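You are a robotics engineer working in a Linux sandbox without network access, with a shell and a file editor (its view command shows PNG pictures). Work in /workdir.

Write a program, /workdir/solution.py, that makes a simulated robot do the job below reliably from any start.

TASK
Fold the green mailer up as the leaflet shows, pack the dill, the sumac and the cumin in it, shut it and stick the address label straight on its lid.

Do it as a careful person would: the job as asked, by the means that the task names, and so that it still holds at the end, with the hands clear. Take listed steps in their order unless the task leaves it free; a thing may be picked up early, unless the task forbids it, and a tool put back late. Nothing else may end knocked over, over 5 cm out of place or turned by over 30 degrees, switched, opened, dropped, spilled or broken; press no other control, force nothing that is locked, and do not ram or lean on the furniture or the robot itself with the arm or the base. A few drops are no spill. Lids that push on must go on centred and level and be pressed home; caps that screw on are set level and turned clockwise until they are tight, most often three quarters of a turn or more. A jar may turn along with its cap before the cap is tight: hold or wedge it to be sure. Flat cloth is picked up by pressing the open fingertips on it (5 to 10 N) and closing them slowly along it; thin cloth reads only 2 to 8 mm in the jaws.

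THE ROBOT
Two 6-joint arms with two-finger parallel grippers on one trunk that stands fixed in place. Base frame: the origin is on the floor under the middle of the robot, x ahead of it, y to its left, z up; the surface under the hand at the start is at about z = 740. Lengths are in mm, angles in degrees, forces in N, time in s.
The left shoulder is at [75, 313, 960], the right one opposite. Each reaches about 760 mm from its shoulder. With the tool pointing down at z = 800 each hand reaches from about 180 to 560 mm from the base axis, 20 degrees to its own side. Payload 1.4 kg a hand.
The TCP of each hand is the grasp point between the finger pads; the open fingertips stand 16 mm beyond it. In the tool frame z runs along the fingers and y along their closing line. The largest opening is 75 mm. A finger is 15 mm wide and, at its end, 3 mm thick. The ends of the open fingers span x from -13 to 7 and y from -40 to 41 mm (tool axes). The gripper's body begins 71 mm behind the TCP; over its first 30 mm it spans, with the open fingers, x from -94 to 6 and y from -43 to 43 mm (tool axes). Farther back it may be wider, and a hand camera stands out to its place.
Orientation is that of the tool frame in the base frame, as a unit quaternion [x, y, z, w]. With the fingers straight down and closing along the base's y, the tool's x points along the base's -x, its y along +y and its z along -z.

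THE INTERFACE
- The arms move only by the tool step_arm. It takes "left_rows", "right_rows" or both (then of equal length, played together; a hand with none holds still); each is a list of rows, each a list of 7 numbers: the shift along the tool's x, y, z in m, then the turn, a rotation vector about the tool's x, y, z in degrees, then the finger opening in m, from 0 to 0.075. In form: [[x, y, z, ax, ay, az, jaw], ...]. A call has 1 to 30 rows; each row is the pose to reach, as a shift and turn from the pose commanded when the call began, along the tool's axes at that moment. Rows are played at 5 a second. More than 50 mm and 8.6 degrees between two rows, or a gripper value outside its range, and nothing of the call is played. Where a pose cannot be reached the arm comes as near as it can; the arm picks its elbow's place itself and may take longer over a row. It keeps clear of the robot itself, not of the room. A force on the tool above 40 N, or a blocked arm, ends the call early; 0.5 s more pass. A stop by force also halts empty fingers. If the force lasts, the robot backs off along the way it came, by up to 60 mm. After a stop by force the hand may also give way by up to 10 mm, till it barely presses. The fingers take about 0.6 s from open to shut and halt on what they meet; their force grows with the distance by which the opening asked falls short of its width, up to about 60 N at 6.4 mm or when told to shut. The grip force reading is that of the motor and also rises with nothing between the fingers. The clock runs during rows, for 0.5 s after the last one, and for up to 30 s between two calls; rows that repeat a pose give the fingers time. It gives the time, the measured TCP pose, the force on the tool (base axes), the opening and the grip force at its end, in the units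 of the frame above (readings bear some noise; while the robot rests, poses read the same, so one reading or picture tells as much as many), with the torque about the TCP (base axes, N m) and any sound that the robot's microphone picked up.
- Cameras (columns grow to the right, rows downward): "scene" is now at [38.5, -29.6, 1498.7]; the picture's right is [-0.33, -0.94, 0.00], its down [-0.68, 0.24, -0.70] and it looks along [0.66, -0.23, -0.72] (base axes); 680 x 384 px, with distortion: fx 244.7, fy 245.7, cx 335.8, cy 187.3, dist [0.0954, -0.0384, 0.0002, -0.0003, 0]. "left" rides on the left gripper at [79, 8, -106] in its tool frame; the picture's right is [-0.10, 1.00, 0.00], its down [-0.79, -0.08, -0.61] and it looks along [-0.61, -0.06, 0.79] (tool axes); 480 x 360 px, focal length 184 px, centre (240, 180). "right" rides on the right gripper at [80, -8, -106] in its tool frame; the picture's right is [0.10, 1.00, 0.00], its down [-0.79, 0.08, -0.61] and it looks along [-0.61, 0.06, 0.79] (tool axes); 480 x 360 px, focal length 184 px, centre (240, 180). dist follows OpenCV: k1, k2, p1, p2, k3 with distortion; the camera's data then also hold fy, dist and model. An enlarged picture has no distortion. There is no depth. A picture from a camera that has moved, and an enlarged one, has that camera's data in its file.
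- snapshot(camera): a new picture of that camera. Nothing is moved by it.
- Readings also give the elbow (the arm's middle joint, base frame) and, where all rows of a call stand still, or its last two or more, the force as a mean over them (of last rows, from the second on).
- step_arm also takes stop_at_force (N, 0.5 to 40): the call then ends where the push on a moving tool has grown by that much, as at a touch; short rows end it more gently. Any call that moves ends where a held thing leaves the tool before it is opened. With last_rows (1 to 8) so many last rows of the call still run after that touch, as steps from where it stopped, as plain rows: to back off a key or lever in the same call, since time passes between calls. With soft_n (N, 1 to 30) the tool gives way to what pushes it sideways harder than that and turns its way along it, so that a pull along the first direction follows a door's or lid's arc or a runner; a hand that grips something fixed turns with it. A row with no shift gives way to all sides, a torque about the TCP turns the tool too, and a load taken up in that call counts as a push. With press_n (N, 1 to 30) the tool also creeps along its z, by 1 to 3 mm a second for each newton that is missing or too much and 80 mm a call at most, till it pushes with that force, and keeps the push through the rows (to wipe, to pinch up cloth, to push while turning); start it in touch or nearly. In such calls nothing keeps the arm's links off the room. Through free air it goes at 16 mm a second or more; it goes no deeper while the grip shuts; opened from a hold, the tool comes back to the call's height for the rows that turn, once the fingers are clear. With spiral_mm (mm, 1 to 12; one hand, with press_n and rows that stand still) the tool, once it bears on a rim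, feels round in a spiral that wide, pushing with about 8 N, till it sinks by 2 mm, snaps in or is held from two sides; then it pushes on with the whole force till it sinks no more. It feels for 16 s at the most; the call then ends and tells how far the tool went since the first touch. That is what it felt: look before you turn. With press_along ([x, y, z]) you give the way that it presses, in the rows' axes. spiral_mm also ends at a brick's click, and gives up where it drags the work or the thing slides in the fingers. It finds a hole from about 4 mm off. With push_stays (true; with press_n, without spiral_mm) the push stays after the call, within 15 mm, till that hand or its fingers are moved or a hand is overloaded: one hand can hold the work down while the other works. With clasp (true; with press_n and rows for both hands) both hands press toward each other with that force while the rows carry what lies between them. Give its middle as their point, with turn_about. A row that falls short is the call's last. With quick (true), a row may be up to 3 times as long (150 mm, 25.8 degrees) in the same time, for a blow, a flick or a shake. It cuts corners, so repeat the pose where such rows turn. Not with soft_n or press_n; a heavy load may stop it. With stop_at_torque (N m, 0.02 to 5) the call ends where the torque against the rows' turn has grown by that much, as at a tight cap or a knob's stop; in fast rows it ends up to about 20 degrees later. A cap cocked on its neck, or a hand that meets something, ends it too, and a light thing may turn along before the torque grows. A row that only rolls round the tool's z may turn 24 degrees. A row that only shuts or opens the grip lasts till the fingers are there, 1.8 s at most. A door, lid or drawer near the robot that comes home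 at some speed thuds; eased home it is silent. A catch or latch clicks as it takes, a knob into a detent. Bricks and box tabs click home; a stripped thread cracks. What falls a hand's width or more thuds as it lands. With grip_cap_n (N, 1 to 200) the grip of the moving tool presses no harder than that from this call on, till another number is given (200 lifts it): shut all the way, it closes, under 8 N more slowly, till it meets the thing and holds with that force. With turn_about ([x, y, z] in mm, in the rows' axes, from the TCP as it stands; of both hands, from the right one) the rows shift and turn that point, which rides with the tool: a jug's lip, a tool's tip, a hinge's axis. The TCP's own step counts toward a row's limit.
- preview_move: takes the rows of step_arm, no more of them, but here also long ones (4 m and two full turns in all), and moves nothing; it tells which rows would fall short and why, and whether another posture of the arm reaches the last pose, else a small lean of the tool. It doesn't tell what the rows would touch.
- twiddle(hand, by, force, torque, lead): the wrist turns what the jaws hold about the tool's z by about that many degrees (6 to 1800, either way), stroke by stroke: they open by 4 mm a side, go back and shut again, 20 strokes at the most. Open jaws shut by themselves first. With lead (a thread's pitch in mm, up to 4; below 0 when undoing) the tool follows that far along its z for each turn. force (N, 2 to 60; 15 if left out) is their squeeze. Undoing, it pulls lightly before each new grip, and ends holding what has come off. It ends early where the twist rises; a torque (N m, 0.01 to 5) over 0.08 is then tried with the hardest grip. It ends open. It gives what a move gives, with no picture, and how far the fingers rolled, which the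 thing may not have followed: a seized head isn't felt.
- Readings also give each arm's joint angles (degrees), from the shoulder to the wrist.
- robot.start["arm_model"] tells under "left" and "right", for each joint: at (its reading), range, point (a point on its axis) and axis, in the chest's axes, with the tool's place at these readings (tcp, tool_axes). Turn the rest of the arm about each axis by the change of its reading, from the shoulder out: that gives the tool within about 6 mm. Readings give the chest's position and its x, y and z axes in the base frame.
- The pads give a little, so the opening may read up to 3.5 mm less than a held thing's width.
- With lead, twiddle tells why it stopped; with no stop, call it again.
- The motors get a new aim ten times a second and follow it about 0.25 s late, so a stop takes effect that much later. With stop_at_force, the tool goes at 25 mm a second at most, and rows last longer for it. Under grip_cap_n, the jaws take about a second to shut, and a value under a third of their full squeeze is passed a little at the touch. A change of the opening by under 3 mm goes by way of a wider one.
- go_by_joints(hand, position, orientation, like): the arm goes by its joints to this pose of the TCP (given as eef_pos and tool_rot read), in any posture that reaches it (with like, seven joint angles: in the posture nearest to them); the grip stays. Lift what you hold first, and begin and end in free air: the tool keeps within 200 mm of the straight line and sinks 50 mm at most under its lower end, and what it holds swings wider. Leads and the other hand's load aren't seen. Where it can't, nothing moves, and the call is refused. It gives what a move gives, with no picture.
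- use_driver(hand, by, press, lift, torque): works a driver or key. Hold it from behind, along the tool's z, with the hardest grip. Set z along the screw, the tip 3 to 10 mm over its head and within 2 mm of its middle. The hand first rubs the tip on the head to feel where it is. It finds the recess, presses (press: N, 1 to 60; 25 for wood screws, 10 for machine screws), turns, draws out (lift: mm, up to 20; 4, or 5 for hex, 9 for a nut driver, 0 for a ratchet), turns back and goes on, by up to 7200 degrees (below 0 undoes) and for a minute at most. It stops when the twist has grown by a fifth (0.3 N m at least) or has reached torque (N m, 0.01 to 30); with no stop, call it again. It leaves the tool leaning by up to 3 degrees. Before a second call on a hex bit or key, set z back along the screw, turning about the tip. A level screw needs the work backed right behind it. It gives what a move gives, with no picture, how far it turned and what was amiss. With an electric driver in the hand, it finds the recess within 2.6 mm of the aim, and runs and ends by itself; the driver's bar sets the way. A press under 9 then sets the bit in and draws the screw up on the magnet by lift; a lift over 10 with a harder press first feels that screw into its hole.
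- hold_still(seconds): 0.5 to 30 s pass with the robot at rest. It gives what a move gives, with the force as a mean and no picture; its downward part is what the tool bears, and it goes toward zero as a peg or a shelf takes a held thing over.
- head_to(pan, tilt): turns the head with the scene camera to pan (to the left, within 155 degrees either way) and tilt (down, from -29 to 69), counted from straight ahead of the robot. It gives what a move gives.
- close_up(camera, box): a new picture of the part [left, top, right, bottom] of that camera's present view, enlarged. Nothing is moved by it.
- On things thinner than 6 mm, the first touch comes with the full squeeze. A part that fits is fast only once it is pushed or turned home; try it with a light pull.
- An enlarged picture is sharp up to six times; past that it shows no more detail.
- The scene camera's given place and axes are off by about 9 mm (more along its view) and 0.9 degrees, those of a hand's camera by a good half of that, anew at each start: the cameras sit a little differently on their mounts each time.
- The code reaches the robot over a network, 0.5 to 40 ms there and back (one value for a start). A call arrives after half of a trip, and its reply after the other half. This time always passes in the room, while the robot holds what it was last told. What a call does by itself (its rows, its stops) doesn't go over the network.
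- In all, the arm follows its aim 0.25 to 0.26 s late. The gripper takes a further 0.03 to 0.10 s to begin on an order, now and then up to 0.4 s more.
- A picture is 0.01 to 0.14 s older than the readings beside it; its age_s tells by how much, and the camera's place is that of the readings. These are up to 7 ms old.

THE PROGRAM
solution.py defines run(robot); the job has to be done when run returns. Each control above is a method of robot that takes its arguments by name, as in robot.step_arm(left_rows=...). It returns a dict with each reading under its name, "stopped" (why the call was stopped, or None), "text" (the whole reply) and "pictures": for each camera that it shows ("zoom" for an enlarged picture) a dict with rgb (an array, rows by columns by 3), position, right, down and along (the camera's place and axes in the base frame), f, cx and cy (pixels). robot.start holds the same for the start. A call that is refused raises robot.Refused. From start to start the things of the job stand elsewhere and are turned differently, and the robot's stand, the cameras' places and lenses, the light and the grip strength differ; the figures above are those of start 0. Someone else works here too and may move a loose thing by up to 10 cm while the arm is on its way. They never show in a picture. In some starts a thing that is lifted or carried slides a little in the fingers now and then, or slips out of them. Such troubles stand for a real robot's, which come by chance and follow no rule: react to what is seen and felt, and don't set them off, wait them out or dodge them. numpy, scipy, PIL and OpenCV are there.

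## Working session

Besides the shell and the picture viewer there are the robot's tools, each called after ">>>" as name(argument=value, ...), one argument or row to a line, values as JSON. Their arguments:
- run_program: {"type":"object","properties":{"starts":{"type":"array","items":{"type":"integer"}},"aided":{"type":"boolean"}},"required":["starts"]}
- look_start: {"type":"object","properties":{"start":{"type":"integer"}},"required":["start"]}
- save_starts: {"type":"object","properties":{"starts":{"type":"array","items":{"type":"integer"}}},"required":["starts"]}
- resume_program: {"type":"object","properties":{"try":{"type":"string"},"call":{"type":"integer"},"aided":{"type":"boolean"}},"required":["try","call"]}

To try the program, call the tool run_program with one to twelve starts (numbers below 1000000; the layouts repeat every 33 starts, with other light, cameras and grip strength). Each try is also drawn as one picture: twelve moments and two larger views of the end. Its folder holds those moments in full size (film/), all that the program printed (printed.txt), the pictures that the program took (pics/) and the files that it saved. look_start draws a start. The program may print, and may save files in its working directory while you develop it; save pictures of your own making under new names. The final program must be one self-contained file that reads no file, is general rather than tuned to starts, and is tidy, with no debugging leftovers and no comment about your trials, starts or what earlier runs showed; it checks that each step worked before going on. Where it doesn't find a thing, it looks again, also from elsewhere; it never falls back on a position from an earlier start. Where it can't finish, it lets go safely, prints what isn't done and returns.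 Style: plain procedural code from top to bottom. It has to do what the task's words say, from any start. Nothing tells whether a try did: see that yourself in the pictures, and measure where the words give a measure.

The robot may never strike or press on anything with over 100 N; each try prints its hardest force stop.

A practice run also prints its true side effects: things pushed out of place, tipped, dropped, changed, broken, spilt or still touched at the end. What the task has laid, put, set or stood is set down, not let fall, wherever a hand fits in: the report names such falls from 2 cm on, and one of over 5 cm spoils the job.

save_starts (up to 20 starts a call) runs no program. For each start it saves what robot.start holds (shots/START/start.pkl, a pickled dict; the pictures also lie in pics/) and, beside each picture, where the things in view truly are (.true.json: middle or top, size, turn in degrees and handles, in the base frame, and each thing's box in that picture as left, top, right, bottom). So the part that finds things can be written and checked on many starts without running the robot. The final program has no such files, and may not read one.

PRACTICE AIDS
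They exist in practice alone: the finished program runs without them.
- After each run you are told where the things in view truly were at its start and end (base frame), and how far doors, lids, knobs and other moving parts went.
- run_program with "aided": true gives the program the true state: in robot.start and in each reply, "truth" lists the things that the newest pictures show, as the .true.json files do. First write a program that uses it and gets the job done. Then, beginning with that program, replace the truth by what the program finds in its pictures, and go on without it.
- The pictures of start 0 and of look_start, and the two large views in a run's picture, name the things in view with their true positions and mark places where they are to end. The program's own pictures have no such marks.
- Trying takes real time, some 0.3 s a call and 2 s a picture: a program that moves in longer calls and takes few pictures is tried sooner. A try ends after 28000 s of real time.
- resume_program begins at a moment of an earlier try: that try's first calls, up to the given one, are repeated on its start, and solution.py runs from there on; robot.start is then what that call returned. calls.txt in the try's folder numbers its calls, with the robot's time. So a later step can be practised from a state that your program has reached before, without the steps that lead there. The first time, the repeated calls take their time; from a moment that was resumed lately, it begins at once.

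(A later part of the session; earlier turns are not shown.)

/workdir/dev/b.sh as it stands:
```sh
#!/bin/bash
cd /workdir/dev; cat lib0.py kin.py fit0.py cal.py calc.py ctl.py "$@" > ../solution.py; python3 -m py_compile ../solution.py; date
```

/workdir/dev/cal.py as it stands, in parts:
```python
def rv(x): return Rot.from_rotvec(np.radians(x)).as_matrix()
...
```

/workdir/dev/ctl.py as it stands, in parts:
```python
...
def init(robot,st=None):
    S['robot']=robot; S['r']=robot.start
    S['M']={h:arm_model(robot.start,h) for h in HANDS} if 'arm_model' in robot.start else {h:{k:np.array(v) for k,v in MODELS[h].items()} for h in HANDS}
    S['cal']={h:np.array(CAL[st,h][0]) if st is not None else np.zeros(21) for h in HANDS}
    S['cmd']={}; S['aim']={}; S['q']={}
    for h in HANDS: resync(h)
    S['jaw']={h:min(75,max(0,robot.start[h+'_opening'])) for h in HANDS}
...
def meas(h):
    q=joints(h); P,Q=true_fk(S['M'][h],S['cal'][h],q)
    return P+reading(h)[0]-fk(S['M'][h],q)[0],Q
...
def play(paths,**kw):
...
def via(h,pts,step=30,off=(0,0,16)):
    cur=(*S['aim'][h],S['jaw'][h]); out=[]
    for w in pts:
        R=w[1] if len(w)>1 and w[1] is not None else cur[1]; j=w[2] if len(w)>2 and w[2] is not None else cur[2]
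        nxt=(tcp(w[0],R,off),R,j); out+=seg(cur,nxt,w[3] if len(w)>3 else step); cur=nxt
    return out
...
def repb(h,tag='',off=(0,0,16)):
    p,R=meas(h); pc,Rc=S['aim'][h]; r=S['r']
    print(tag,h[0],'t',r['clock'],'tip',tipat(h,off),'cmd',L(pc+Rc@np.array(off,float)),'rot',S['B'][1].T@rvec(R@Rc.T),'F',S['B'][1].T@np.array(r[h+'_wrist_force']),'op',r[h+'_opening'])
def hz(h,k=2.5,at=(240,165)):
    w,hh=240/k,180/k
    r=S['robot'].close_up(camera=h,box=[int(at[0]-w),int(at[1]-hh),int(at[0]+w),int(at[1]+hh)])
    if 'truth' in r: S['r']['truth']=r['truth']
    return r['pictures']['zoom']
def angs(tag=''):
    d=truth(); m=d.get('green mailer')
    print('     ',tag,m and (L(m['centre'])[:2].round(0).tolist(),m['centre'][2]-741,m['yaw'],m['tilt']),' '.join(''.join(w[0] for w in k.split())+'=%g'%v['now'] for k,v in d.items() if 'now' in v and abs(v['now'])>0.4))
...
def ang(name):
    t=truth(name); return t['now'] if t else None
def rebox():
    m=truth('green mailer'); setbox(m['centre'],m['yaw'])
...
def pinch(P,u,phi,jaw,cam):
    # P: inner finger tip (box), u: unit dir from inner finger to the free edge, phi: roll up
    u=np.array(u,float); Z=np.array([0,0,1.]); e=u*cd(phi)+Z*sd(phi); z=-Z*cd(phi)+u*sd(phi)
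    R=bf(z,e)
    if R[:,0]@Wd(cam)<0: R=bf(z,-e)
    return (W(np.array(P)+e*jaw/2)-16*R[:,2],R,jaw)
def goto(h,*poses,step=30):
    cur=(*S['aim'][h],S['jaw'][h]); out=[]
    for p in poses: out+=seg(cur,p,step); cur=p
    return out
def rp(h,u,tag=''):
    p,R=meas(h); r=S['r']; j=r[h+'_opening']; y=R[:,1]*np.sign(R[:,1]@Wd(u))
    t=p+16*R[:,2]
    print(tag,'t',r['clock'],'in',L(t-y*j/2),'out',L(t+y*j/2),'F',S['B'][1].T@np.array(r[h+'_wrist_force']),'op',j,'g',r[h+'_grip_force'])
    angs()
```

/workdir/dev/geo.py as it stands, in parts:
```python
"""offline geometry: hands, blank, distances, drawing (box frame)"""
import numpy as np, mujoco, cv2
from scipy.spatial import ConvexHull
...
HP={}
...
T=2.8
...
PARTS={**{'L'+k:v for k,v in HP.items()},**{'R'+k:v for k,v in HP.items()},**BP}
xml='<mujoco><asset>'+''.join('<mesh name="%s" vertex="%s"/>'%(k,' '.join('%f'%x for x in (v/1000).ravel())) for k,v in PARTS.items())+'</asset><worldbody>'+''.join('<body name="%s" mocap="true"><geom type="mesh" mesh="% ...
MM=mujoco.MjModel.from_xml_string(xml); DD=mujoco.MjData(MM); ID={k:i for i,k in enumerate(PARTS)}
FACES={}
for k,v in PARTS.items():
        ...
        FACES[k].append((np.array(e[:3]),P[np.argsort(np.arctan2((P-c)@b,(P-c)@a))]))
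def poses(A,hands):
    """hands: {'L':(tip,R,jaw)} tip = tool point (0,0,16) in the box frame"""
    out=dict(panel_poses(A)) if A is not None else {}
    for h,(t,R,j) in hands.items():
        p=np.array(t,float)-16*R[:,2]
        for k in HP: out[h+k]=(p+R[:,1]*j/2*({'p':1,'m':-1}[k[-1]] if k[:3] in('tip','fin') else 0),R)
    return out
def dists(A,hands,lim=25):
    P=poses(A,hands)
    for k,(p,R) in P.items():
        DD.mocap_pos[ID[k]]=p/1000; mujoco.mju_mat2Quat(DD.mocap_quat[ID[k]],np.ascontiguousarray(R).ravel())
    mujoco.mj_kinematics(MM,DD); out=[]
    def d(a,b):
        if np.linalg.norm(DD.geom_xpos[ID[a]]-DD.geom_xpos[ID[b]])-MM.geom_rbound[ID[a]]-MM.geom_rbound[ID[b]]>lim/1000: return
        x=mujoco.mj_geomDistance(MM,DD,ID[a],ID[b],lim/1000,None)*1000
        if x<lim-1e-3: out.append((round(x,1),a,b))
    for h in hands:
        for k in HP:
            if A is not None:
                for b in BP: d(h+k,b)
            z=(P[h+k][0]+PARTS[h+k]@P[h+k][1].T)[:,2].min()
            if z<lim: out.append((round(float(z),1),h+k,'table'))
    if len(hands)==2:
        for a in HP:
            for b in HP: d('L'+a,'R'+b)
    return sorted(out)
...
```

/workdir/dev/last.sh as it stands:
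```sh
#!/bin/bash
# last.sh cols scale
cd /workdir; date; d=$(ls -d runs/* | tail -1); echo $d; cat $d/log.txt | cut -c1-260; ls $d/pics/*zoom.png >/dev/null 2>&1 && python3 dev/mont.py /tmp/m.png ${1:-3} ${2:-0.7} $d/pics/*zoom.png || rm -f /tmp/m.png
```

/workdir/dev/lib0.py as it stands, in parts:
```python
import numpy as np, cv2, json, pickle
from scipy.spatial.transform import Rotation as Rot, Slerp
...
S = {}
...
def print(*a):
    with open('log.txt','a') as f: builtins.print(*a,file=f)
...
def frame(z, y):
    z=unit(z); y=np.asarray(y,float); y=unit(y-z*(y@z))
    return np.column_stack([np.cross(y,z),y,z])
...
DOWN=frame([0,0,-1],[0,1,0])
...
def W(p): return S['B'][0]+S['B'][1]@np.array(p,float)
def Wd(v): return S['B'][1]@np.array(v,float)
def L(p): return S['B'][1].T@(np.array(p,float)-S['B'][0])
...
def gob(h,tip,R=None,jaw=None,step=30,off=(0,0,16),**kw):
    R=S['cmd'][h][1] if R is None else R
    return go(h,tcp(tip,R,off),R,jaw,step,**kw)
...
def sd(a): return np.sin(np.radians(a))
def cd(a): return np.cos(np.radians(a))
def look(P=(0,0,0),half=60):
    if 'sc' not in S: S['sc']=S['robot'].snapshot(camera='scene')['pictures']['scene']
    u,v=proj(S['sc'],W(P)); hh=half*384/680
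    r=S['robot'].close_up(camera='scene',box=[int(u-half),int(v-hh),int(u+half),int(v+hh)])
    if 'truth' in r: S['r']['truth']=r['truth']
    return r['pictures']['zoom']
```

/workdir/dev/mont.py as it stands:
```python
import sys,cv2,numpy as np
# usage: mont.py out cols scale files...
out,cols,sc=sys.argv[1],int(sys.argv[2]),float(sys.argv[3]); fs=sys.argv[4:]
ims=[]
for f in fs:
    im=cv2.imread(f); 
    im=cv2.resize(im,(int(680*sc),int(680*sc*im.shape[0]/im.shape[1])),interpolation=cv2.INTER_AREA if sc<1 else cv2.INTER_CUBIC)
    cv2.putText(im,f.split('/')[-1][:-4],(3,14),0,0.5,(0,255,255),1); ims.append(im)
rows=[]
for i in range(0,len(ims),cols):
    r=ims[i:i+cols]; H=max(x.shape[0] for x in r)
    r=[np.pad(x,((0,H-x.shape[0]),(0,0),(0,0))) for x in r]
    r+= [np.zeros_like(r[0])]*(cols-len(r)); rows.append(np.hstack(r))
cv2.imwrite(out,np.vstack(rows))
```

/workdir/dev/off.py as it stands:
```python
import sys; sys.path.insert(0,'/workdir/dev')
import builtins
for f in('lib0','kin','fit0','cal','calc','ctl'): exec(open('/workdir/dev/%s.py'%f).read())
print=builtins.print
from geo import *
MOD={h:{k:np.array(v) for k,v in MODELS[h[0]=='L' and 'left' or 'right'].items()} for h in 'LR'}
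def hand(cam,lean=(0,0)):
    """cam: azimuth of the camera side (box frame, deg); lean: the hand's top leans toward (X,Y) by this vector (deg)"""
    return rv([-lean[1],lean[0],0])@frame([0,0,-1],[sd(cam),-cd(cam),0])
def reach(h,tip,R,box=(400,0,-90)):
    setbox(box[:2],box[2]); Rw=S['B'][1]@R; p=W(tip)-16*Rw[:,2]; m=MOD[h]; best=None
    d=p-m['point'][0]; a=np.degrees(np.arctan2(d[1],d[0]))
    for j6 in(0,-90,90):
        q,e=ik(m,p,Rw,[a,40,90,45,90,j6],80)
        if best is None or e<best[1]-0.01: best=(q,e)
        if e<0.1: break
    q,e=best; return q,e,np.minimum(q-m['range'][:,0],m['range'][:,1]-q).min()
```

View /tmp/g.png

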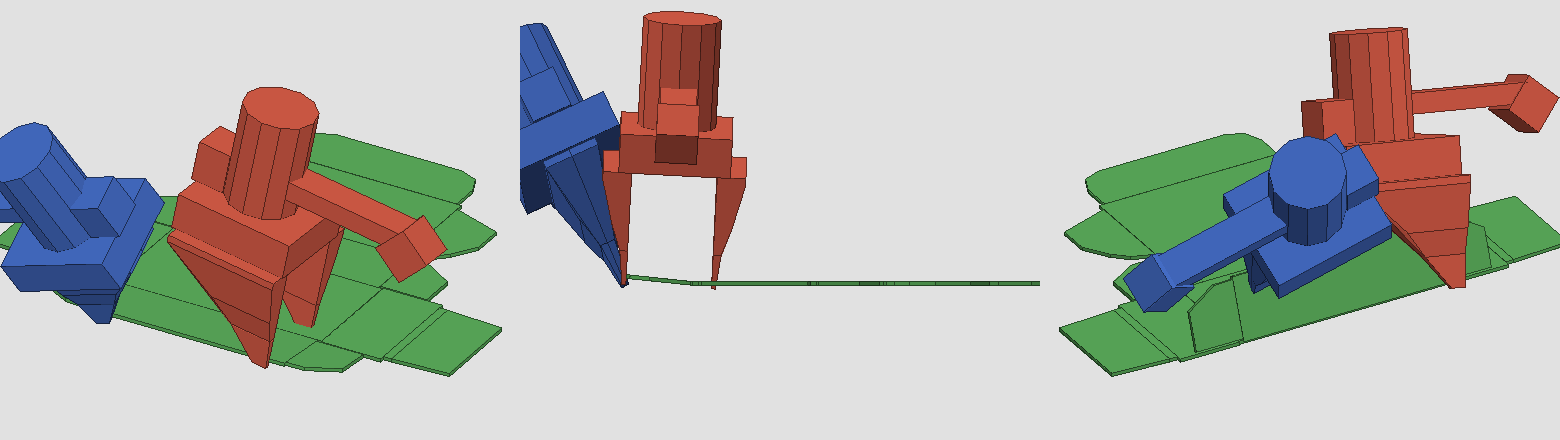

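```bash
cd /workdir/dev; cat >> ctl.py <<'EOF'
def hb(cam,lx=0,ly=0):
    return S['B'][1]@rv([-ly,lx,0])@frame([0,0,-1],[sd(cam),-cd(cam),0])
EOF
cat > e9.py <<'EOF'
def run(robot):
    init(robot,27); rebox()
    S['r']=robot.head_to(pan=0, tilt=62)
    u=[0,-1,0]; cam=[1,0,0]; X=80; h='right'; RL=hb(180,-25,-22)
    play({'left':via('left',[([-85,-110,110],RL,0),([-85,-110,8],RL,0)]),h:goto(h,pinch([X,-27,100],u,-3,75,cam),pinch([X,-27,12],u,-3,75,cam))}); rp(h,u); repb('left')
    play({h:goto(h,pinch([X,-27,0],u,-3,75,cam),step=4),'left':via('left',[([-85,-106,2],RL,0,3)])}); rp(h,u); repb('left')
    play({h:goto(h,pinch([X,-30,-1],u,-3,68,cam),pinch([X,-30,-11],u,-3,68,cam),step=3)}); rp(h,u)
    def roll(th,d):
        a,b=d+52*cd(th),52*sd(th)-2.8
        p,R,j=pinch([X,-46.5+d,-11],u,np.degrees(np.arctan2(b,a)),np.hypot(a,b),cam); return p,R,50
    play({h:[roll(-1,12)]*3},grip_cap_n=11); rp(h,u)
    play({h:goto(h,roll(7,11),step=2)}); rp(h,u)
    gob('left',[-85,-92,1],step=7); repb('left'); rp(h,u); hz('left',2)
    gob('left',[-85,-84,6],step=7); repb('left'); rp(h,u)
    d=-46.5+15
    play({h:goto(h,pinch([X,d,-8],u,12,72,cam),step=5)},grip_cap_n=200); rp(h,u)
    path=[(-92,3),(-85,6),(-78,12),(-70,22),(-60,32),(-50,38),(-38,38),(-28,35)]
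    for k in range(2,8):
        if k==5: play({h:goto(h,pinch([X,d,-8],u,27,72,cam),step=8)}); rp(h,u)
        play({'left':via('left',[([-85,*p],None,0,10) for p in path[max(0,k-4):k+1]])}); repb('left','push'); angs()
        if k in(5,7): look()
        play({'left':via('left',[([-85,*p],None,0,20) for p in path[max(0,k-4):k][::-1]])}); repb('left','rel '); angs()
    play({'left':via('left',[([-85,-100,10],None,0,20)])})
    for k in range(3):
        S['r']=robot.hold_still(seconds=2); angs()
    look()
EOF
./b.sh e9.py
```

```text
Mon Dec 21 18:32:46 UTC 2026
```

>>> run_program(
  starts=[27],
  aided=true,
)

```text
start 27: the program ran to its end; ended at 44 s after 31 calls; force stops 6, the hardest at 53 N; side effects: none; picture: runs/018_start27/film.png
truly, at the start (base frame, mm): green mailer middle [412.0, 40.0, 741.0], turned -95.0 degrees; dill middle [583.0, 469.0, 759.0], turned 109.0 degrees; green mailer inside top [416.0, 40.0, 743.0], turned -95.0 degrees; sumac middle [503.0, 441.0, 759.0], turned 109.0 degrees; cumin middle [422.0, 414.0, 759.0], turned 109.0 degrees; address label middle [474.0, -328.0, 815.0], turned -94.0 degrees; label feeder middle [521.0, -331.0, 777.0], turned -94.0 degrees; green mailer right inner wall middle [397.0, -138.0, 741.0], turned to 0.0 degrees (shut 90.0, open 0.0); green mailer right wall top middle [399.0, -109.0, 741.0], turned to -0.0 degrees (shut 90.0, open 0.0); white parcel board middle [503.0, 441.0, 744.0], turned 109.0 degrees; green mailer right outer wall middle [402.0, -79.0, 741.0], turned to -0.0 degrees (shut 90.0, open 0.0); green mailer right front ear middle [332.0, -63.0, 741.0], turned to -0.0 degrees (shut 90.0, open 0.0); green mailer right back ear middle [474.0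, -75.0, 741.0], turned to 0.0 degrees (shut 90.0, open 0.0)
truly, at the end (base frame, mm): green mailer middle [424.0, 34.0, 742.0], turned -96.0 degrees; dill middle [583.0, 469.0, 759.0], turned 109.0 degrees; sumac middle [503.0, 441.0, 759.0], turned 109.0 degrees; cumin middle [422.0, 414.0, 759.0], turned 109.0 degrees; address label middle [474.0, -328.0, 815.0], turned -94.0 degrees; green mailer right front ear middle [341.0, -68.0, 742.0], turned to 0.1 degrees (shut 90.0, open 0.0); green mailer left front ear middle [364.0, 150.0, 742.0], turned to -0.0 degrees (shut 90.0, open 0.0); green mailer front wall middle [351.0, 41.0, 742.0], turned to -0.2 degrees (shut 90.0, open 0.0); green mailer right outer wall middle [411.0, -86.0, 742.0], turned to 0.0 degrees (shut 90.0, open 0.0); green mailer right wall top middle [407.0, -115.0, 742.0], turned to -0.0 degrees (shut 90.0, open 0.0); green mailer left outer wall middle [436.0, 153.0, 742.0], turned to 0.0 degrees (shut 90.0, open 0.0); green mailer right inner wall middle [404.0, -144.0, 742.0], turned to -0.0 degrees (shut 90.0, open 0.0); green mailer left wall top middle [440.0, 183.0, 742.0], turned to -0.0 degrees (shut 90.0, open 0.0); green mailer right back ear middle [483.0, -83.0, 742.0], turned to 0.0 degrees (shut 90.0, open 0.0); green mailer left inner wall middle [443.0, 211.0, 742.0], turned to -0.0 degrees (shut 90.0, open 0.0); green mailer back wall middle [496.0, 26.0, 742.0], turned to 0.0 degrees (shut 90.0, open 0.0)
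truly, parts that move: green mailer right inner wall turns from 90 (shut) to 0 (open) degrees: 0 at the start, 0 to 0 on the way, -0 at the end; green mailer right wall top turns from 90 (shut) to 0 (open) degrees: -0 at the start, -0 to -0 on the way, -0 at the end; green mailer right outer wall turns from 90 (shut) to 0 (open) degrees: -0 at the start, -0 to 0.1 on the way, 0 at the end; green mailer right front ear turns from 90 (shut) to 0 (open) degrees: -0 at the start, -0 to 0.1 on the way, 0.1 at the end; green mailer right back ear turns from 90 (shut) to 0 (open) degrees: 0 at the start, 0 to 0 on the way, 0 at the end; green mailer left front ear turns from 90 (shut) to 0 (open) degrees: -0 at the start, -0 to 0.1 on the way, -0 at the end; green mailer front wall turns from 90 (shut) to 0 (open) degrees: 0 at the start, -0.3 to 6.6 on the way, -0.2 at the end; green mailer left outer wall turns from 90 (shut) to 0 (open) degrees: -0 at the start, -0 to 0.1 on the way, 0 at the end
```

```bash
cd /workdir; dev/last.sh 2 0.8
```

```text
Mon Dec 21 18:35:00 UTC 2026
runs/018_start27
 t 5.9 in [ 78.3 -27.8  14.1] out [  77.4 -102.8   10.6] F [ 0.4 -1.2  0.6] op 75.1 g 0.1
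       ([0.0, 0.0], 0.0, -95.0, 0) 
 l t 5.9 tip [ -88.3 -117.3    4.9] cmd [ -85. -110.    8.] rot [-1.9  0.7  0.1] F [ 0.  -0.3  1.4] op 0.0
TEXT stopped in row 3 (left hand): the force on the tool passed its limit at 45 N (the readings are from after the stop); the commanded pose is now the measured one
 t 7.3 in [ 79.9 -29.7   3.7] out [  79.2 -104.8    0.5] F [ 0.5 -0.2 -0.7] op 75.1 g 0.1
       ([0.0, 0.0], 0.0, -95.0, 0) 
 l t 7.3 tip [ -85.9 -108.7    4.4] cmd [ -85.9 -108.7    4.4] rot [0. 0. 0.] F [-0.1 -0.6  2.5] op 0.0
 t 9.1 in [ 81.2 -32.7   0.5] out [  80.5 -100.6   -2.5] F [-1.3 -3.  23. ] op 68.0 g 0.1
       ([0.0, 0.0], 0.0, -95.0, 0) 
 t 10.3 in [ 81.1 -41.3   0.6] out [ 80.8 -98.8  -2.2] F [-1.4 -4.9 23.9] op 57.5 g 10.0
       ([0.0, -2.0], 1.0, -95.0, 0) 
 t 11.4 in [ 81.3 -40.8   0.5] out [ 80.5 -97.9   3.4] F [-2.  -6.4 20.9] op 57.2 g 8.4
       ([0.0, -1.0], 0.0, -96.0, 0) fw=6.2
TEXT stopped in row 3 (left hand): the force on the tool passed its limit at 53 N (the readings are from after the stop); the commanded pose is now the measured one
 l t 12.5 tip [ -87.7 -108.1    3.8] cmd [ -87.7 -108.1    3.8] rot [ 0. -0.  0.] F [-3.2 -7.3 18.5] op 0.0
 t 12.5 in [ 80.7 -41.4   2.8] out [ 79.7 -98.    5.8] F [-0.4 -1.7  4.1] op 56.7 g 3.9
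       ([0.0, -1.0], 0.0, -96.0, 0) fw=6.6
TEXT stopped in row 3 (left hand): the force on the tool passed its limit at 47 N (the readings are from after the stop); the commanded pose is now the measured one
 l t 13.6 tip [ -87.5 -108.1    3.6] cmd [ -87.5 -108.1    3.6] rot [-0. -0.  0.] F [-2.5 -7.2 18. ] op 0.1
 t 13.6 in [ 81.1 -41.4   3.2] out [ 80.1 -96.6   6. ] F [ 0.  -0.3  3.4] op 55.3 g 0.1
       ([1.0, -1.0], 1.0, -96.0, 0) fw=0.9
 t 14.6 in [ 79.3 -28.3   6.7] out [ 77.1 -99.7  19. ] F [ 3.3 -4.1  0.8] op 72.5 g 0.2
       ([1.0, 1.0], 1.0, -95.0, 0) fw=0.9
TEXT stopped in row 3 (left hand): the force on the tool passed its limit at 53 N (the readings are from after the stop); the commanded pose is now the measured one
push l t 15.6 tip [ -86.9 -108.7    3.6] cmd [ -86.9 -108.7    3.6] rot [-0.  0.  0.] F [-2.9 -5.8 17.7] op 0.0
       ([1.0, 1.0], 1.0, -95.0, 0) fw=0.9
TEXT stopped in row 3 (left hand): the force on the tool passed its limit at 49 N (the readings are from after the stop); the commanded pose is now the measured one
rel  l t 16.7 tip [ -87.  -108.3    3.6] cmd [ -87.  -108.3    3.6] rot [-0.  0.  0.] F [-2.  -2.6 13. ] op 0.0
       ([1.0, 1.0], 1.0, -95.0, 0) fw=0.9
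TEXT stopped in row 3 (left hand): the force on the tool passed its limit at 46 N (the readings are from after the stop); the commanded pose is now the measured one
push l t 17.8 tip [ -87.  -108.2    3.6] cmd [ -87.  -108.2    3.6] rot [0. 0. 0.] F [-0.9 -2.8 12.9] op 0.0
       ([1.0, 1.0], 1.0, -95.0, 0) fw=0.9
rel  l t 19.1 tip [-85.5 -86.6   5.4] cmd [-85. -92.   3.] rot [1.3 0.1 0.1] F [-3.  -2.7 13.5] op 0.0
       ([2.0, 5.0], 1.0, -96.0, 0) 
push l t 21.1 tip [-86.7 -56.4  31.2] cmd [-85. -60.  32.] rot [1.1 0.5 0.7] F [ 1.4  0.6 -2.8] op 0.0
       ([2.0, 7.0], 1.0, -96.0, 0) 
rel  l t 22.5 tip [-89.6 -86.6   5.2] cmd [-85. -92.   3.] rot [1.6 1.1 0.1] F [-4.8 -3.8 19.4] op 0.0
       ([2.0, 7.0], 1.0, -96.0, 0) 
 t 23.7 in [ 79.  -23.7   5.9] out [ 76.4 -89.9  35.2] F [ 4.2 -3.2  1.8] op 72.5 g 0.0
       ([2.0, 7.0], 1.0, -96.0, 0) 
push l t 25.9 tip [-87.3 -47.   37.4] cmd [-85. -50.  38.] rot [1.  0.5 0.8] F [ 0.4 -1.7 -0.8] op 0.0
       ([4.0, 10.0], 1.0, -96.0, 0) 
rel  l t 27.4 tip [-87.4 -87.2   4.9] cmd [-85. -85.   6.] rot [-0.3  0.7 -0.2] F [-2.  -0.6  4.4] op 0.0
       ([4.0, 10.0], 1.0, -96.0, 0) 
push l t 29.8 tip [-87.  -35.2  39. ] cmd [-85. -38.  38.] rot [1.2 0.4 0.8] F [-1.5 -3.   0.8] op 0.0
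       ([5.0, 12.0], 1.0, -96.0, 0) 
rel  l t 31.1 tip [-87.8 -81.   10.3] cmd [-85. -78.  12.] rot [-0.4  0.6 -0.4] F [-0.6  0.3  2. ] op 0.0
       ([5.0, 12.0], 1.0, -96.0, 0) 
push l t 33.8 tip [-86.7 -25.4  35.8] cmd [-85. -28.  35.] rot [1.1 0.4 0.8] F [-0.8 -3.5  0.1] op 0.0
       ([5.0, 12.0], 1.0, -96.0, 0) 
rel  l t 35.2 tip [-87.2 -72.9  21. ] cmd [-85. -70.  22.] rot [-0.4  0.6 -0.4] F [-0.2 -0.2  1.7] op 0.0
       ([5.0, 12.0], 1.0, -96.0, 0) 
       ([5.0, 12.0], 1.0, -96.0, 0) 
       ([5.0, 12.0], 1.0, -96.0, 0) 
       ([5.0, 12.0], 1.0, -96.0, 0) 
```

```bash
cd /workdir/dev; cat > e9.py <<'EOF'
def run(robot):
    init(robot,27); rebox()
    S['r']=robot.head_to(pan=0, tilt=62)
    u=[0,-1,0]; cam=[1,0,0]; X=50; h='right'
    play({'left':via('left',[([-200,-50,150],DOWN,0)]),h:goto(h,pinch([X,-27,100],u,-3,75,cam),pinch([X,-27,12],u,-3,75,cam))}); rp(h,u)
    for cap,zz,r0 in((11,-12,0),(15,-14,1),(12,-14,-2)):
        print('CAP',cap)
        play({h:goto(h,pinch([X,-27,12],u,-3,75,cam),step=10)+goto(h,pinch([X,-27,12],u,-3,75,cam))[-1:]})
        play({h:goto(h,pinch([X,-27,0],u,-3,75,cam),step=4)}); rp(h,u)
        play({h:goto(h,pinch([X,-27,-1],u,-3,71,cam),pinch([X,-27,zz],u,r0-1,71,cam),step=3)}); rp(h,u)
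        def roll(th,d):
            a,b=d+52*cd(th),52*sd(th)-2.8
            p,R,j=pinch([X,-46.5+d,zz],u,np.degrees(np.arctan2(b,a)),np.hypot(a,b),cam); return p,R,45
        play({h:[roll(r0+2,16)]*3},grip_cap_n=cap); rp(h,u)
        for th in(8,12,16,22,28,34):
            play({h:goto(h,roll(th,14),step=2)}); rp(h,u,th)
            if ang('front wall')<th*0.4-2: break
        p,R=S['aim'][h]
        play({h:[(p,R,72),(p,R,72),(p+[0,0,14],R,72),(p+[0,0,30],R,72)]},grip_cap_n=200); rp(h,u); rebox()
        if ang('front wall')>5: break
    S['r']=robot.hold_still(seconds=2); angs(); look()
EOF
./b.sh e9.py
```

```text
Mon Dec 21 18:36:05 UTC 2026
```

>>> run_program(
  starts=[27],
  aided=true,
)

```text
start 27: the program ran to its end; ended at 37 s after 28 calls; force stops 0; side effects: none; picture: runs/019_start27/film.png
truly, at the start (base frame, mm): green mailer middle [412.0, 40.0, 741.0], turned -95.0 degrees; dill middle [583.0, 469.0, 759.0], turned 109.0 degrees; green mailer inside top [416.0, 40.0, 743.0], turned -95.0 degrees; sumac middle [503.0, 441.0, 759.0], turned 109.0 degrees; cumin middle [422.0, 414.0, 759.0], turned 109.0 degrees; address label middle [474.0, -328.0, 815.0], turned -94.0 degrees; label feeder middle [521.0, -331.0, 777.0], turned -94.0 degrees; green mailer right inner wall middle [397.0, -138.0, 741.0], turned to 0.0 degrees (shut 90.0, open 0.0); green mailer right wall top middle [399.0, -109.0, 741.0], turned to -0.0 degrees (shut 90.0, open 0.0); white parcel board middle [503.0, 441.0, 744.0], turned 109.0 degrees; green mailer right outer wall middle [402.0, -79.0, 741.0], turned to -0.0 degrees (shut 90.0, open 0.0); green mailer right front ear middle [332.0, -63.0, 741.0], turned to -0.0 degrees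 (shut 90.0, open 0.0); green mailer right back ear middle [474.0, -75.0, 741.0], turned to 0.0 degrees (shut 90.0, open 0.0)
truly, at the end (base frame, mm): green mailer middle [407.0, 40.0, 742.0], turned -95.0 degrees; dill middle [583.0, 469.0, 759.0], turned 109.0 degrees; sumac middle [503.0, 441.0, 759.0], turned 109.0 degrees; cumin middle [422.0, 414.0, 759.0], turned 109.0 degrees; address label middle [474.0, -328.0, 815.0], turned -94.0 degrees; green mailer front wall middle [335.0, 47.0, 742.0], turned to 0.1 degrees (shut 90.0, open 0.0); green mailer right front ear middle [326.0, -63.0, 742.0], turned to 0.1 degrees (shut 90.0, open 0.0); green mailer right outer wall middle [396.0, -80.0, 742.0], turned to 0.4 degrees (shut 90.0, open 0.0); green mailer right wall top middle [393.0, -109.0, 742.0], turned to -0.0 degrees (shut 90.0, open 0.0); green mailer back wall middle [480.0, 33.0, 742.0], turned to 0.0 degrees (shut 90.0, open 0.0); green mailer right inner wall middle [390.0, -138.0, 742.0], turned to -0.0 degrees (shut 90.0, open 0.0); green mailer right back ear middle [468.0, -76.0, 742.0], turned to 0.0 degrees (shut 90.0, open 0.0); green mailer left front ear middle [346.0, 156.0, 742.0], turned to 0.1 degrees (shut 90.0, open 0.0); green mailer left inner wall middle [424.0, 218.0, 742.0], turned to -0.0 degrees (shut 90.0, open 0.0); green mailer left wall top middle [421.0, 189.0, 742.0], turned to -0.0 degrees (shut 90.0, open 0.0); green mailer left outer wall middle [419.0, 159.0, 742.0], turned to 0.2 degrees (shut 90.0, open 0.0)
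truly, parts that move: green mailer right inner wall turns from 90 (shut) to 0 (open) degrees: 0 at the start, 0 to 0 on the way, -0 at the end; green mailer right wall top turns from 90 (shut) to 0 (open) degrees: -0 at the start, -0 to -0 on the way, -0 at the end; green mailer right outer wall turns from 90 (shut) to 0 (open) degrees: -0 at the start, -0 to 0.6 on the way, 0.4 at the end; green mailer right front ear turns from 90 (shut) to 0 (open) degrees: -0 at the start, -0 to 0.1 on the way, 0.1 at the end; green mailer right back ear turns from 90 (shut) to 0 (open) degrees: 0 at the start, 0 to 0 on the way, 0 at the end; green mailer front wall turns from 90 (shut) to 0 (open) degrees: 0 at the start, 0 to 14.2 on the way, 0.1 at the end; green mailer back wall turns from 90 (shut) to 0 (open) degrees: -0 at the start, -0 to 0.1 on the way, 0 at the end; green mailer left front ear turns from 90 (shut) to 0 (open) degrees: -0 at the start, -0 to 0.1 on the way, 0.1 at the end
```

```bash
cd /workdir; dev/last.sh 2 0.8 | paste -s -d' ' | sed 's/ \+/ /g; s/ \([0-9]* \?t [0-9]\)/\n\1/g; s/CAP/\nCAP/g'
```

```text
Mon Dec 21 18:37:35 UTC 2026 runs/019_start27
t 5.3 in [ 52.1 -30.7 15.1] out [ 51.2 -105.8 12.2] F [ 0.5 -1.2 0.1] op 75.1 g 0.1 ([0.0, 0.0], 0.0, -95.0, 0) 
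CAP
11 t 7.4 in [ 49.8 -28.6 3.2] out [ 48.9 -103.6 -0.2] F [-0.2 -0.6 3.3] op 75.1 g 0.1 ([0.0, 0.0], 0.0, -95.0, 0)
t 9.0 in [ 51.1 -30.3 0.2] out [ 50.1 -100.8 -1.4] F [-1.4 -7.3 19.7] op 70.6 g 0.0 ([0.0, 0.0], 0.0, -95.0, 0)
t 10.1 in [ 50.9 -31.4 0.3] out [ 50. -97.4 -1.4] F [-3.6 -2.8 20.1] op 66.0 g 11.1 ([0.0, 0.0], 0.0, -95.0, 0) row=0.5
8 t 11.1 in [ 51.1 -31.5 0. ] out [ 50.3 -97.2 3.1] F [-1.3 -4.2 19.6] op 65.8 g 10.3 ([0.0, 0.0], 0.0, -95.0, 0) fw=5.3 row=0.5
12 t 12.1 in [ 51.3 -31.4 0.1] out [ 50.5 -96.7 6.9] F [-1. -4.8 18.1] op 65.6 g 9.4 ([0.0, 0.0], 0.0, -95.0, 0) fw=9.6 row=0.5
16 t 13.8 in [ 50.4 -35.5 0.3] out [ 50. -80.1 6.8] F [-0.1 0.6 15.8] op 45.1 g 0.0 ([0.0, -2.0], 0.0, -95.0, 0)
t 15.4 in [ 49.6 -30.7 13.1] out [ 49.2 -100.9 26.2] F [-0.2 0.2 -2. ] op 71.4 g 0.1 ([0.0, -2.0], 1.0, -95.0, 0) 
CAP
15 t 17.7 in [ 49.6 -28.6 3. ] out [ 50. -103. -0.2] F [ 0.4 -0.6 4.4] op 74.4 g 0.0 ([0.0, 0.0], 0.0, -95.0, 0)
t 19.3 in [ 51.7 -28.4 -0.1] out [ 51.2 -99.4 -0.9] F [-1.3 -7. 22. ] op 71.0 g 0.1 ([0.0, 0.0], 0.0, -95.0, 0)
t 20.4 in [ 51.5 -29.1 -0.3] out [ 51.2 -97.6 -1.5] F [-0.9 -6.2 22.6] op 68.5 g 15.9 ([0.0, 0.0], 0.0, -95.0, 0) row=0.5
8 t 21.5 in [ 51.3 -30.2 -0.2] out [ 50.8 -92.2 2.2] F [-1.5 -4.8 21.4] op 62.1 g 0.1 ([0.0, -1.0], 0.0, -95.0, 0) fw=0.8 row=0.5
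t 23.1 in [ 50.3 -28.1 12.7] out [ 49.7 -99.9 17. ] F [-0.5 0.3 -1.9] op 71.9 g 0.0 ([0.0, -1.0], 1.0, -95.0, 0) fw=0.8 row=0.6 
CAP
12 t 25.4 in [ 49.4 -27.5 3.2] out [ 49.8 -102.2 -0.2] F [ 2. -0.9 4. ] op 74.8 g 0.0 ([0.0, 0.0], 1.0, -95.0, 0) fw=0.8 row=0.6
t 27.1 in [ 51.8 -29.3 -0.4] out [ 52. -100.1 -3.3] F [-0.7 -1. 26.9] op 70.9 g 0.1 ([0.0, 0.0], 0.0, -95.0, 0) fw=0.8 row=0.5
t 28.3 in [ 51.7 -32.9 -0.1] out [ 51.7 -98.5 -2.7] F [ 0.4 -2.1 24.5] op 65.6 g 9.7 ([0.0, -1.0], 0.0, -95.0, 0) fw=0.9 row=0.5
8 t 29.2 in [ 52. -32.2 -0.2] out [ 51.7 -97.6 3.1] F [-1.1 -5.7 20.8] op 65.5 g 8.3 ([0.0, 0.0], 0.0, -95.0, 0) fw=7.2 row=0.5
12 t 30.8 in [ 52.3 -35.4 -0.4] out [ 51.7 -97.3 6.9] F [-1.2 -4. 21.7] op 62.3 g 13.4 ([0.0, 0.0], 0.0, -95.0, 0) fw=10.4 row=0.5
16 t 31.7 in [ 52.5 -35.3 -0.1] out [ 51.8 -96.6 10.5] F [-0.6 -3.3 20.1] op 62.2 g 12.0 ([0.0, 0.0], 0.0, -95.0, 0) fw=14.2 row=0.5
22 t 33.3 in [ 51.7 -38.9 0.6] out [ 50.9 -83.6 11.8] F [-1.5 0.8 17.3] op 46.1 g 0.1 ([0.0, -2.0], 0.0, -95.0, 0)
t 34.9 in [ 49.5 -30.7 11.4] out [ 48.6 -100.1 30.8] F [-1.1 0.4 -1.3] op 72.1 g 0.1 ([0.0, -2.0], 1.0, -95.0, 0) ([0.0, 0.0], 1.0, -95.0, 0) 
```

```bash
cd /workdir/dev; cat > t1.py <<'EOF'
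exec(open('/workdir/dev/off.py').read())
def ft(P,R,j,s,x=5):  # tip centre such that finger s's inner tip corner is at P
    return np.array(P)-R@[x,s*j/2,0]
for lr,ll,ly,j in((0,20,30,30),(10,15,30,30),(10,20,30,30),(15,15,30,30),(15,20,30,40),(10,20,35,30)):
    RR=hand(0,(lr,0)); RL=hand(180,(-ll,-ly)); o=[]
    for th,P in((0,[-85,-104,3]),(8,[-85,-92,3]),(45,[-85,-72,22])):
        H={'R':(ft([85,-32,2.8],RR,66,-1),RR,66),'L':(ft(P,RL,j,-1),RL,j)}
        o.append([d for d in dists(None,H,40) if d[2][0]=='R'][:1])
    print(lr,ll,ly,j,o,reach('L',*H['L'][:2],(412,40,-95)))
EOF
python3 t1.py
```

```text
0 20 30 30 [[(0.0, 'Lfinm', 'Rfinp')], [(10.8, 'Lbody', 'Rbody')], [(0.0, 'Lfinm', 'Rfinp')]] (array([ 35.3,  15.7, 149.5, -21.2,  88. , -59.1]), np.float64(0.001080347031487838), np.float64(25.490623819831086))
10 15 30 30 [[(19.9, 'Lbody', 'Rbody')], [(17.8, 'Lbody', 'Rbody')], [(17.6, 'Lbody', 'Rbody')]] (array([ 38.3,  16.7, 146.7, -16.7,  93.7, -57.8]), np.float64(0.0010201209649241892), np.float64(28.328098640508955))
10 20 30 30 [[(31.3, 'Lbody', 'Rbody')], [(29.0, 'Lbody', 'Rbody')], [(0.0, 'Lfinp', 'Rbody')]] (array([ 35.3,  15.7, 149.5, -21.2,  88. , -59.1]), np.float64(0.001080347031487838), np.float64(25.490623819831086))
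15 15 30 30 [[(28.1, 'Lbody', 'Rbody')], [(25.7, 'Lbody', 'Rbody')], [(0.0, 'Lbody', 'Rbody')]] (array([ 38.3,  16.7, 146.7, -16.7,  93.7, -57.8]), np.float64(0.0010201209649241892), np.float64(28.328098640508955))
15 20 30 40 [[(39.2, 'Lfinp', 'Rbody')], [(36.8, 'Lbody', 'Rbody')], [(36.5, 'Lfinm', 'Rbody')]] (array([ 34.7,  15.6, 148.6, -20.1,  87.7, -59.5]), np.float64(0.0007282100803324853), np.float64(26.434528871084325))
10 20 35 30 [[(33.4, 'Lfinp', 'Rbody')], [(30.6, 'Lfinp', 'Rbody')], [(29.2, 'Lbody', 'Rbody')]] (array([ 37.2,  16.6, 153.7, -30.6,  91.6, -58.4]), np.float64(0.00726337697042501), np.float64(21.256873189726917))
```

```bash
cd /workdir/dev; python3 - <<'EOF'
s=open('geo.py').read()
a=s.index("xml='<mujoco>"); b=s.index("FACES={}")
s=s[:a]+s[b:]
s=s.replace("import numpy as np, mujoco, cv2","import numpy as np, cv2")
s=s.replace("def poses(A,hands):","""NRM={k:np.array([n for n,_ in f]) for k,f in FACES.items()}; EDG={}
for k,f in FACES.items():
    e=np.vstack([P-np.roll(P,1,0) for _,P in f]); e/=np.linalg.norm(e,axis=1)[:,None]; keep=[]
    for x in e:
        if all(abs(x@y)<0.995 for y in keep): keep.append(x)
    EDG[k]=np.array(keep)
def poses(A,hands):""")
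a=s.index("    for k,(p,R) in P.items():\n        DD.mocap"); b=s.index("    for h in hands:\n        for k in HP:\n            if A")
s=s[:a]+"""    V={k:p+PARTS[k]@R.T for k,(p,R) in P.items()}; lo={k:v.min(0) for k,v in V.items()}; hi={k:v.max(0) for k,v in V.items()}; out=[]
    def d(a,b):
        if max((lo[a]-hi[b]).max(),(lo[b]-hi[a]).max())>lim: return
        c=np.cross((EDG[a]@P[a][1].T)[:,None],EDG[b]@P[b][1].T).reshape(-1,3); n=np.linalg.norm(c,axis=1); c=c[n>.02]/n[n>.02,None]
        w=(V[a][:,None]-V[b]).reshape(-1,3); w=w[(w*w).sum(1).argmin()]
        ax=np.vstack([NRM[a]@P[a][1].T,NRM[b]@P[b][1].T,c,w/(np.linalg.norm(w)+1e-9)+1e-9]); x,y=V[a]@ax.T,V[b]@ax.T
        g=np.maximum(x.min(0)-y.max(0),y.min(0)-x.max(0)).max()
        if g<lim: out.append((round(float(g),1),a,b))
"""+s[b:]
open('geo.py','w').write(s)
EOF
time python3 t1.py | cut -c1-140
cat >> ctl.py <<'EOF'
def fp(P,R,j,side,x=0):
    """pose with the inner tip edge of the finger on `side` (box direction) at P"""
    s=np.sign(R[:,1]@Wd(side)); return (W(P)-R@[x,s*j/2,16],R,j)
def rf(h,side,x=0,tag=''):
    p,R=meas(h); r=S['r']; j=r[h+'_opening']; s=np.sign(R[:,1]@Wd(side)); pc,Rc=S['aim'][h]
    print(tag,h[0],'t',r['clock'],'f',L(p+R@[x,s*j/2,16]),'cmd',L(pc+Rc@[x,s*S['jaw'][h]/2,16]),'F',S['B'][1].T@np.array(r[h+'_wrist_force']),'op',j,'g',r[h+'_grip_force'])
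def lean(R,ax,a): return rv(Wd(ax)*a)@R
EOF
cat > e9.py <<'EOF'
def run(robot):
    init(robot,27); rebox()
    S['r']=robot.head_to(pan=0, tilt=62)
    F=[0,-1,0]; K=[0,1,0]; X=85; h='right'; l='left'; RL=hb(180,-15,-30)
    def RP(d,z,phi,j,jc=None):
        p,R,_=fp([X,-46.5+d,z],lean(hb(0,10,0),[-1,0,0],phi),j,K,5); return p,R,jc or j
    def LP(y,z): return fp([-85,y,z],RL,30,F,5)
    play({l:goto(l,LP(-106,110),LP(-106,14)),h:goto(h,RP(19,100,-3,75),RP(19,14,-3,75))}); rf(h,K,5); rf(l,F,5)
    play({h:goto(h,RP(19,0,-3,75),step=4),l:goto(l,LP(-105,4),step=3)}); rf(h,K,5); rf(l,F,5)
    play({h:goto(h,RP(19,-1,-3,71),RP(19,-12,-3,71),step=3)}); rf(h,K,5)
    play({h:[RP(17,-12,-2,68,45)]*3},grip_cap_n=10); rf(h,K,5)
    play({h:goto(h,RP(15,-12,5.5,66,45),step=2)}); rf(h,K,5); angs()
    play({l:goto(l,LP(-92,4.5),LP(-84,7),step=5)}); rf(l,F,5); angs(); hz(l,2)
    play({h:goto(h,RP(15,-10,10,70),step=5)},grip_cap_n=200); rf(h,K,5); angs()
    RL=hb(180,-15,-30)
    path=[(-92,4),(-84,7),(-77,13),(-68,22),(-58,32),(-48,38),(-36,38),(-24,35)]
    for k in range(2,8):
        if k==5: play({h:goto(h,RP(15,-10,27,70),step=8)}); rf(h,K,5)
        def LP(y,z): return fp([-85,y,z],RL,30 if y<-70 else 55,F,5)
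        play({l:goto(l,*[LP(*p) for p in path[max(0,k-4):k+1]],step=10)}); rf(l,F,5,'push'); angs()
        if k in(5,7): look()
        play({l:goto(l,*[LP(*p) for p in path[max(0,k-4):k][::-1]],step=20)}); rf(l,F,5,'rel'); angs()
    for k in range(3):
        S['r']=robot.hold_still(seconds=2); angs()
    look()
EOF
./b.sh e9.py
```

```text
0 20 30 30 [[(12.7, 'Lfinp', 'Rbody')], [(9.8, 'Lbody', 'Rbody')], [(6.5, 'Lbody', 'Rconn')]] (array([ 35.3,  15.7, 149.5, -21.2,  88. , -59
10 15 30 30 [[(19.9, 'Lbody', 'Rbody')], [(17.8, 'Lbody', 'Rbody')], [(17.6, 'Lbody', 'Rbody')]] (array([ 38.3,  16.7, 146.7, -16.7,  93.7, 
10 20 30 30 [[(31.3, 'Lbody', 'Rbody')], [(29.0, 'Lbody', 'Rbody')], [(28.3, 'Lbody', 'Rbody')]] (array([ 35.3,  15.7, 149.5, -21.2,  88. , 
15 15 30 30 [[(28.1, 'Lbody', 'Rbody')], [(25.5, 'Lbody', 'Rbody')], [(26.0, 'Lbody', 'Rbody')]] (array([ 38.3,  16.7, 146.7, -16.7,  93.7, 
15 20 30 40 [[(39.1, 'Lfinp', 'Rbody')], [(36.8, 'Lbody', 'Rbody')], [(36.5, 'Lfinm', 'Rbody')]] (array([ 34.7,  15.6, 148.6, -20.1,  87.7, 
10 20 35 30 [[(33.4, 'Lfinp', 'Rbody')], [(30.6, 'Lfinp', 'Rbody')], [(29.2, 'Lbody', 'Rbody')]] (array([ 37.2,  16.6, 153.7, -30.6,  91.6, 
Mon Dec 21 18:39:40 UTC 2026
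real	0m1.580s
user	0m0.979s
sys	0m0.108s
```

>>> run_program(
  starts=[27],
  aided=true,
)

```text
start 27: the program ran to its end; ended at 45 s after 29 calls; force stops 0; side effects: parcel is still touched; picture: runs/020_start27/film.png
truly, at the start (base frame, mm): green mailer middle [412.0, 40.0, 741.0], turned -95.0 degrees; dill middle [583.0, 469.0, 759.0], turned 109.0 degrees; green mailer inside top [416.0, 40.0, 743.0], turned -95.0 degrees; sumac middle [503.0, 441.0, 759.0], turned 109.0 degrees; cumin middle [422.0, 414.0, 759.0], turned 109.0 degrees; address label middle [474.0, -328.0, 815.0], turned -94.0 degrees; label feeder middle [521.0, -331.0, 777.0], turned -94.0 degrees; green mailer right inner wall middle [397.0, -138.0, 741.0], turned to 0.0 degrees (shut 90.0, open 0.0); green mailer right wall top middle [399.0, -109.0, 741.0], turned to -0.0 degrees (shut 90.0, open 0.0); white parcel board middle [503.0, 441.0, 744.0], turned 109.0 degrees; green mailer right outer wall middle [402.0, -79.0, 741.0], turned to -0.0 degrees (shut 90.0, open 0.0); green mailer right front ear middle [332.0, -63.0, 741.0], turned to -0.0 degrees (shut 90.0, open 0.0); green mailer right back ear middle [474.0, -75.0, 741.0], turned to 0.0 degrees (shut 90.0, open 0.0)
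truly, at the end (base frame, mm): green mailer middle [417.0, 37.0, 742.0], turned -99.0 degrees; dill middle [583.0, 469.0, 759.0], turned 109.0 degrees; sumac middle [503.0, 441.0, 759.0], turned 109.0 degrees; cumin middle [422.0, 414.0, 759.0], turned 109.0 degrees; green mailer right front ear middle [329.0, -61.0, 742.0], turned to 1.3 degrees (shut 90.0, open 0.0); green mailer left front ear middle [364.0, 156.0, 742.0], turned to -0.0 degrees (shut 90.0, open 0.0); green mailer right outer wall middle [398.0, -82.0, 742.0], turned to 1.0 degrees (shut 90.0, open 0.0); green mailer left outer wall middle [436.0, 155.0, 742.0], turned to 0.2 degrees (shut 90.0, open 0.0); green mailer right wall top middle [394.0, -111.0, 742.0], turned to -0.0 degrees (shut 90.0, open 0.0); green mailer front wall middle [345.0, 48.0, 742.0], turned to 0.5 degrees (shut 90.0, open 0.0); green mailer left wall top middle [441.0, 185.0, 742.0], turned to -0.0 degrees (shut 90.0, open 0.0); green mailer right inner wall middle [389.0, -140.0, 743.0], turned to -0.0 degrees (shut 90.0, open 0.0); green mailer left inner wall middle [445.0, 213.0, 742.0], turned to -0.0 degrees (shut 90.0, open 0.0); green mailer right back ear middle [471.0, -83.0, 742.0], turned to 1.3 degrees (shut 90.0, open 0.0); green mailer left back ear middle [505.0, 134.0, 742.0], turned to -0.0 degrees (shut 90.0, open 0.0); green mailer back wall middle [489.0, 25.0, 742.0], turned to -0.0 degrees (shut 90.0, open 0.0)
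truly, parts that move: green mailer right inner wall turns from 90 (shut) to 0 (open) degrees: 0 at the start, 0 to 0 on the way, -0 at the end; green mailer right wall top turns from 90 (shut) to 0 (open) degrees: -0 at the start, -0 to -0 on the way, -0 at the end; green mailer right outer wall turns from 90 (shut) to 0 (open) degrees: -0 at the start, -0 to 3.5 on the way, 1 at the end; green mailer right front ear turns from 90 (shut) to 0 (open) degrees: -0 at the start, -0 to 2.8 on the way, 1.3 at the end; green mailer right back ear turns from 90 (shut) to 0 (open) degrees: 0 at the start, 0 to 3 on the way, 1.3 at the end; green mailer left front ear turns from 90 (shut) to 0 (open) degrees: -0 at the start, -0 to -0 on the way, -0 at the end; green mailer front wall turns from 90 (shut) to 0 (open) degrees: 0 at the start, 0 to 9 on the way, 0.5 at the end; green mailer left outer wall turns from 90 (shut) to 0 (open) degrees: -0 at the start, -0.1 to 0.2 on the way, 0.2 at the end
```

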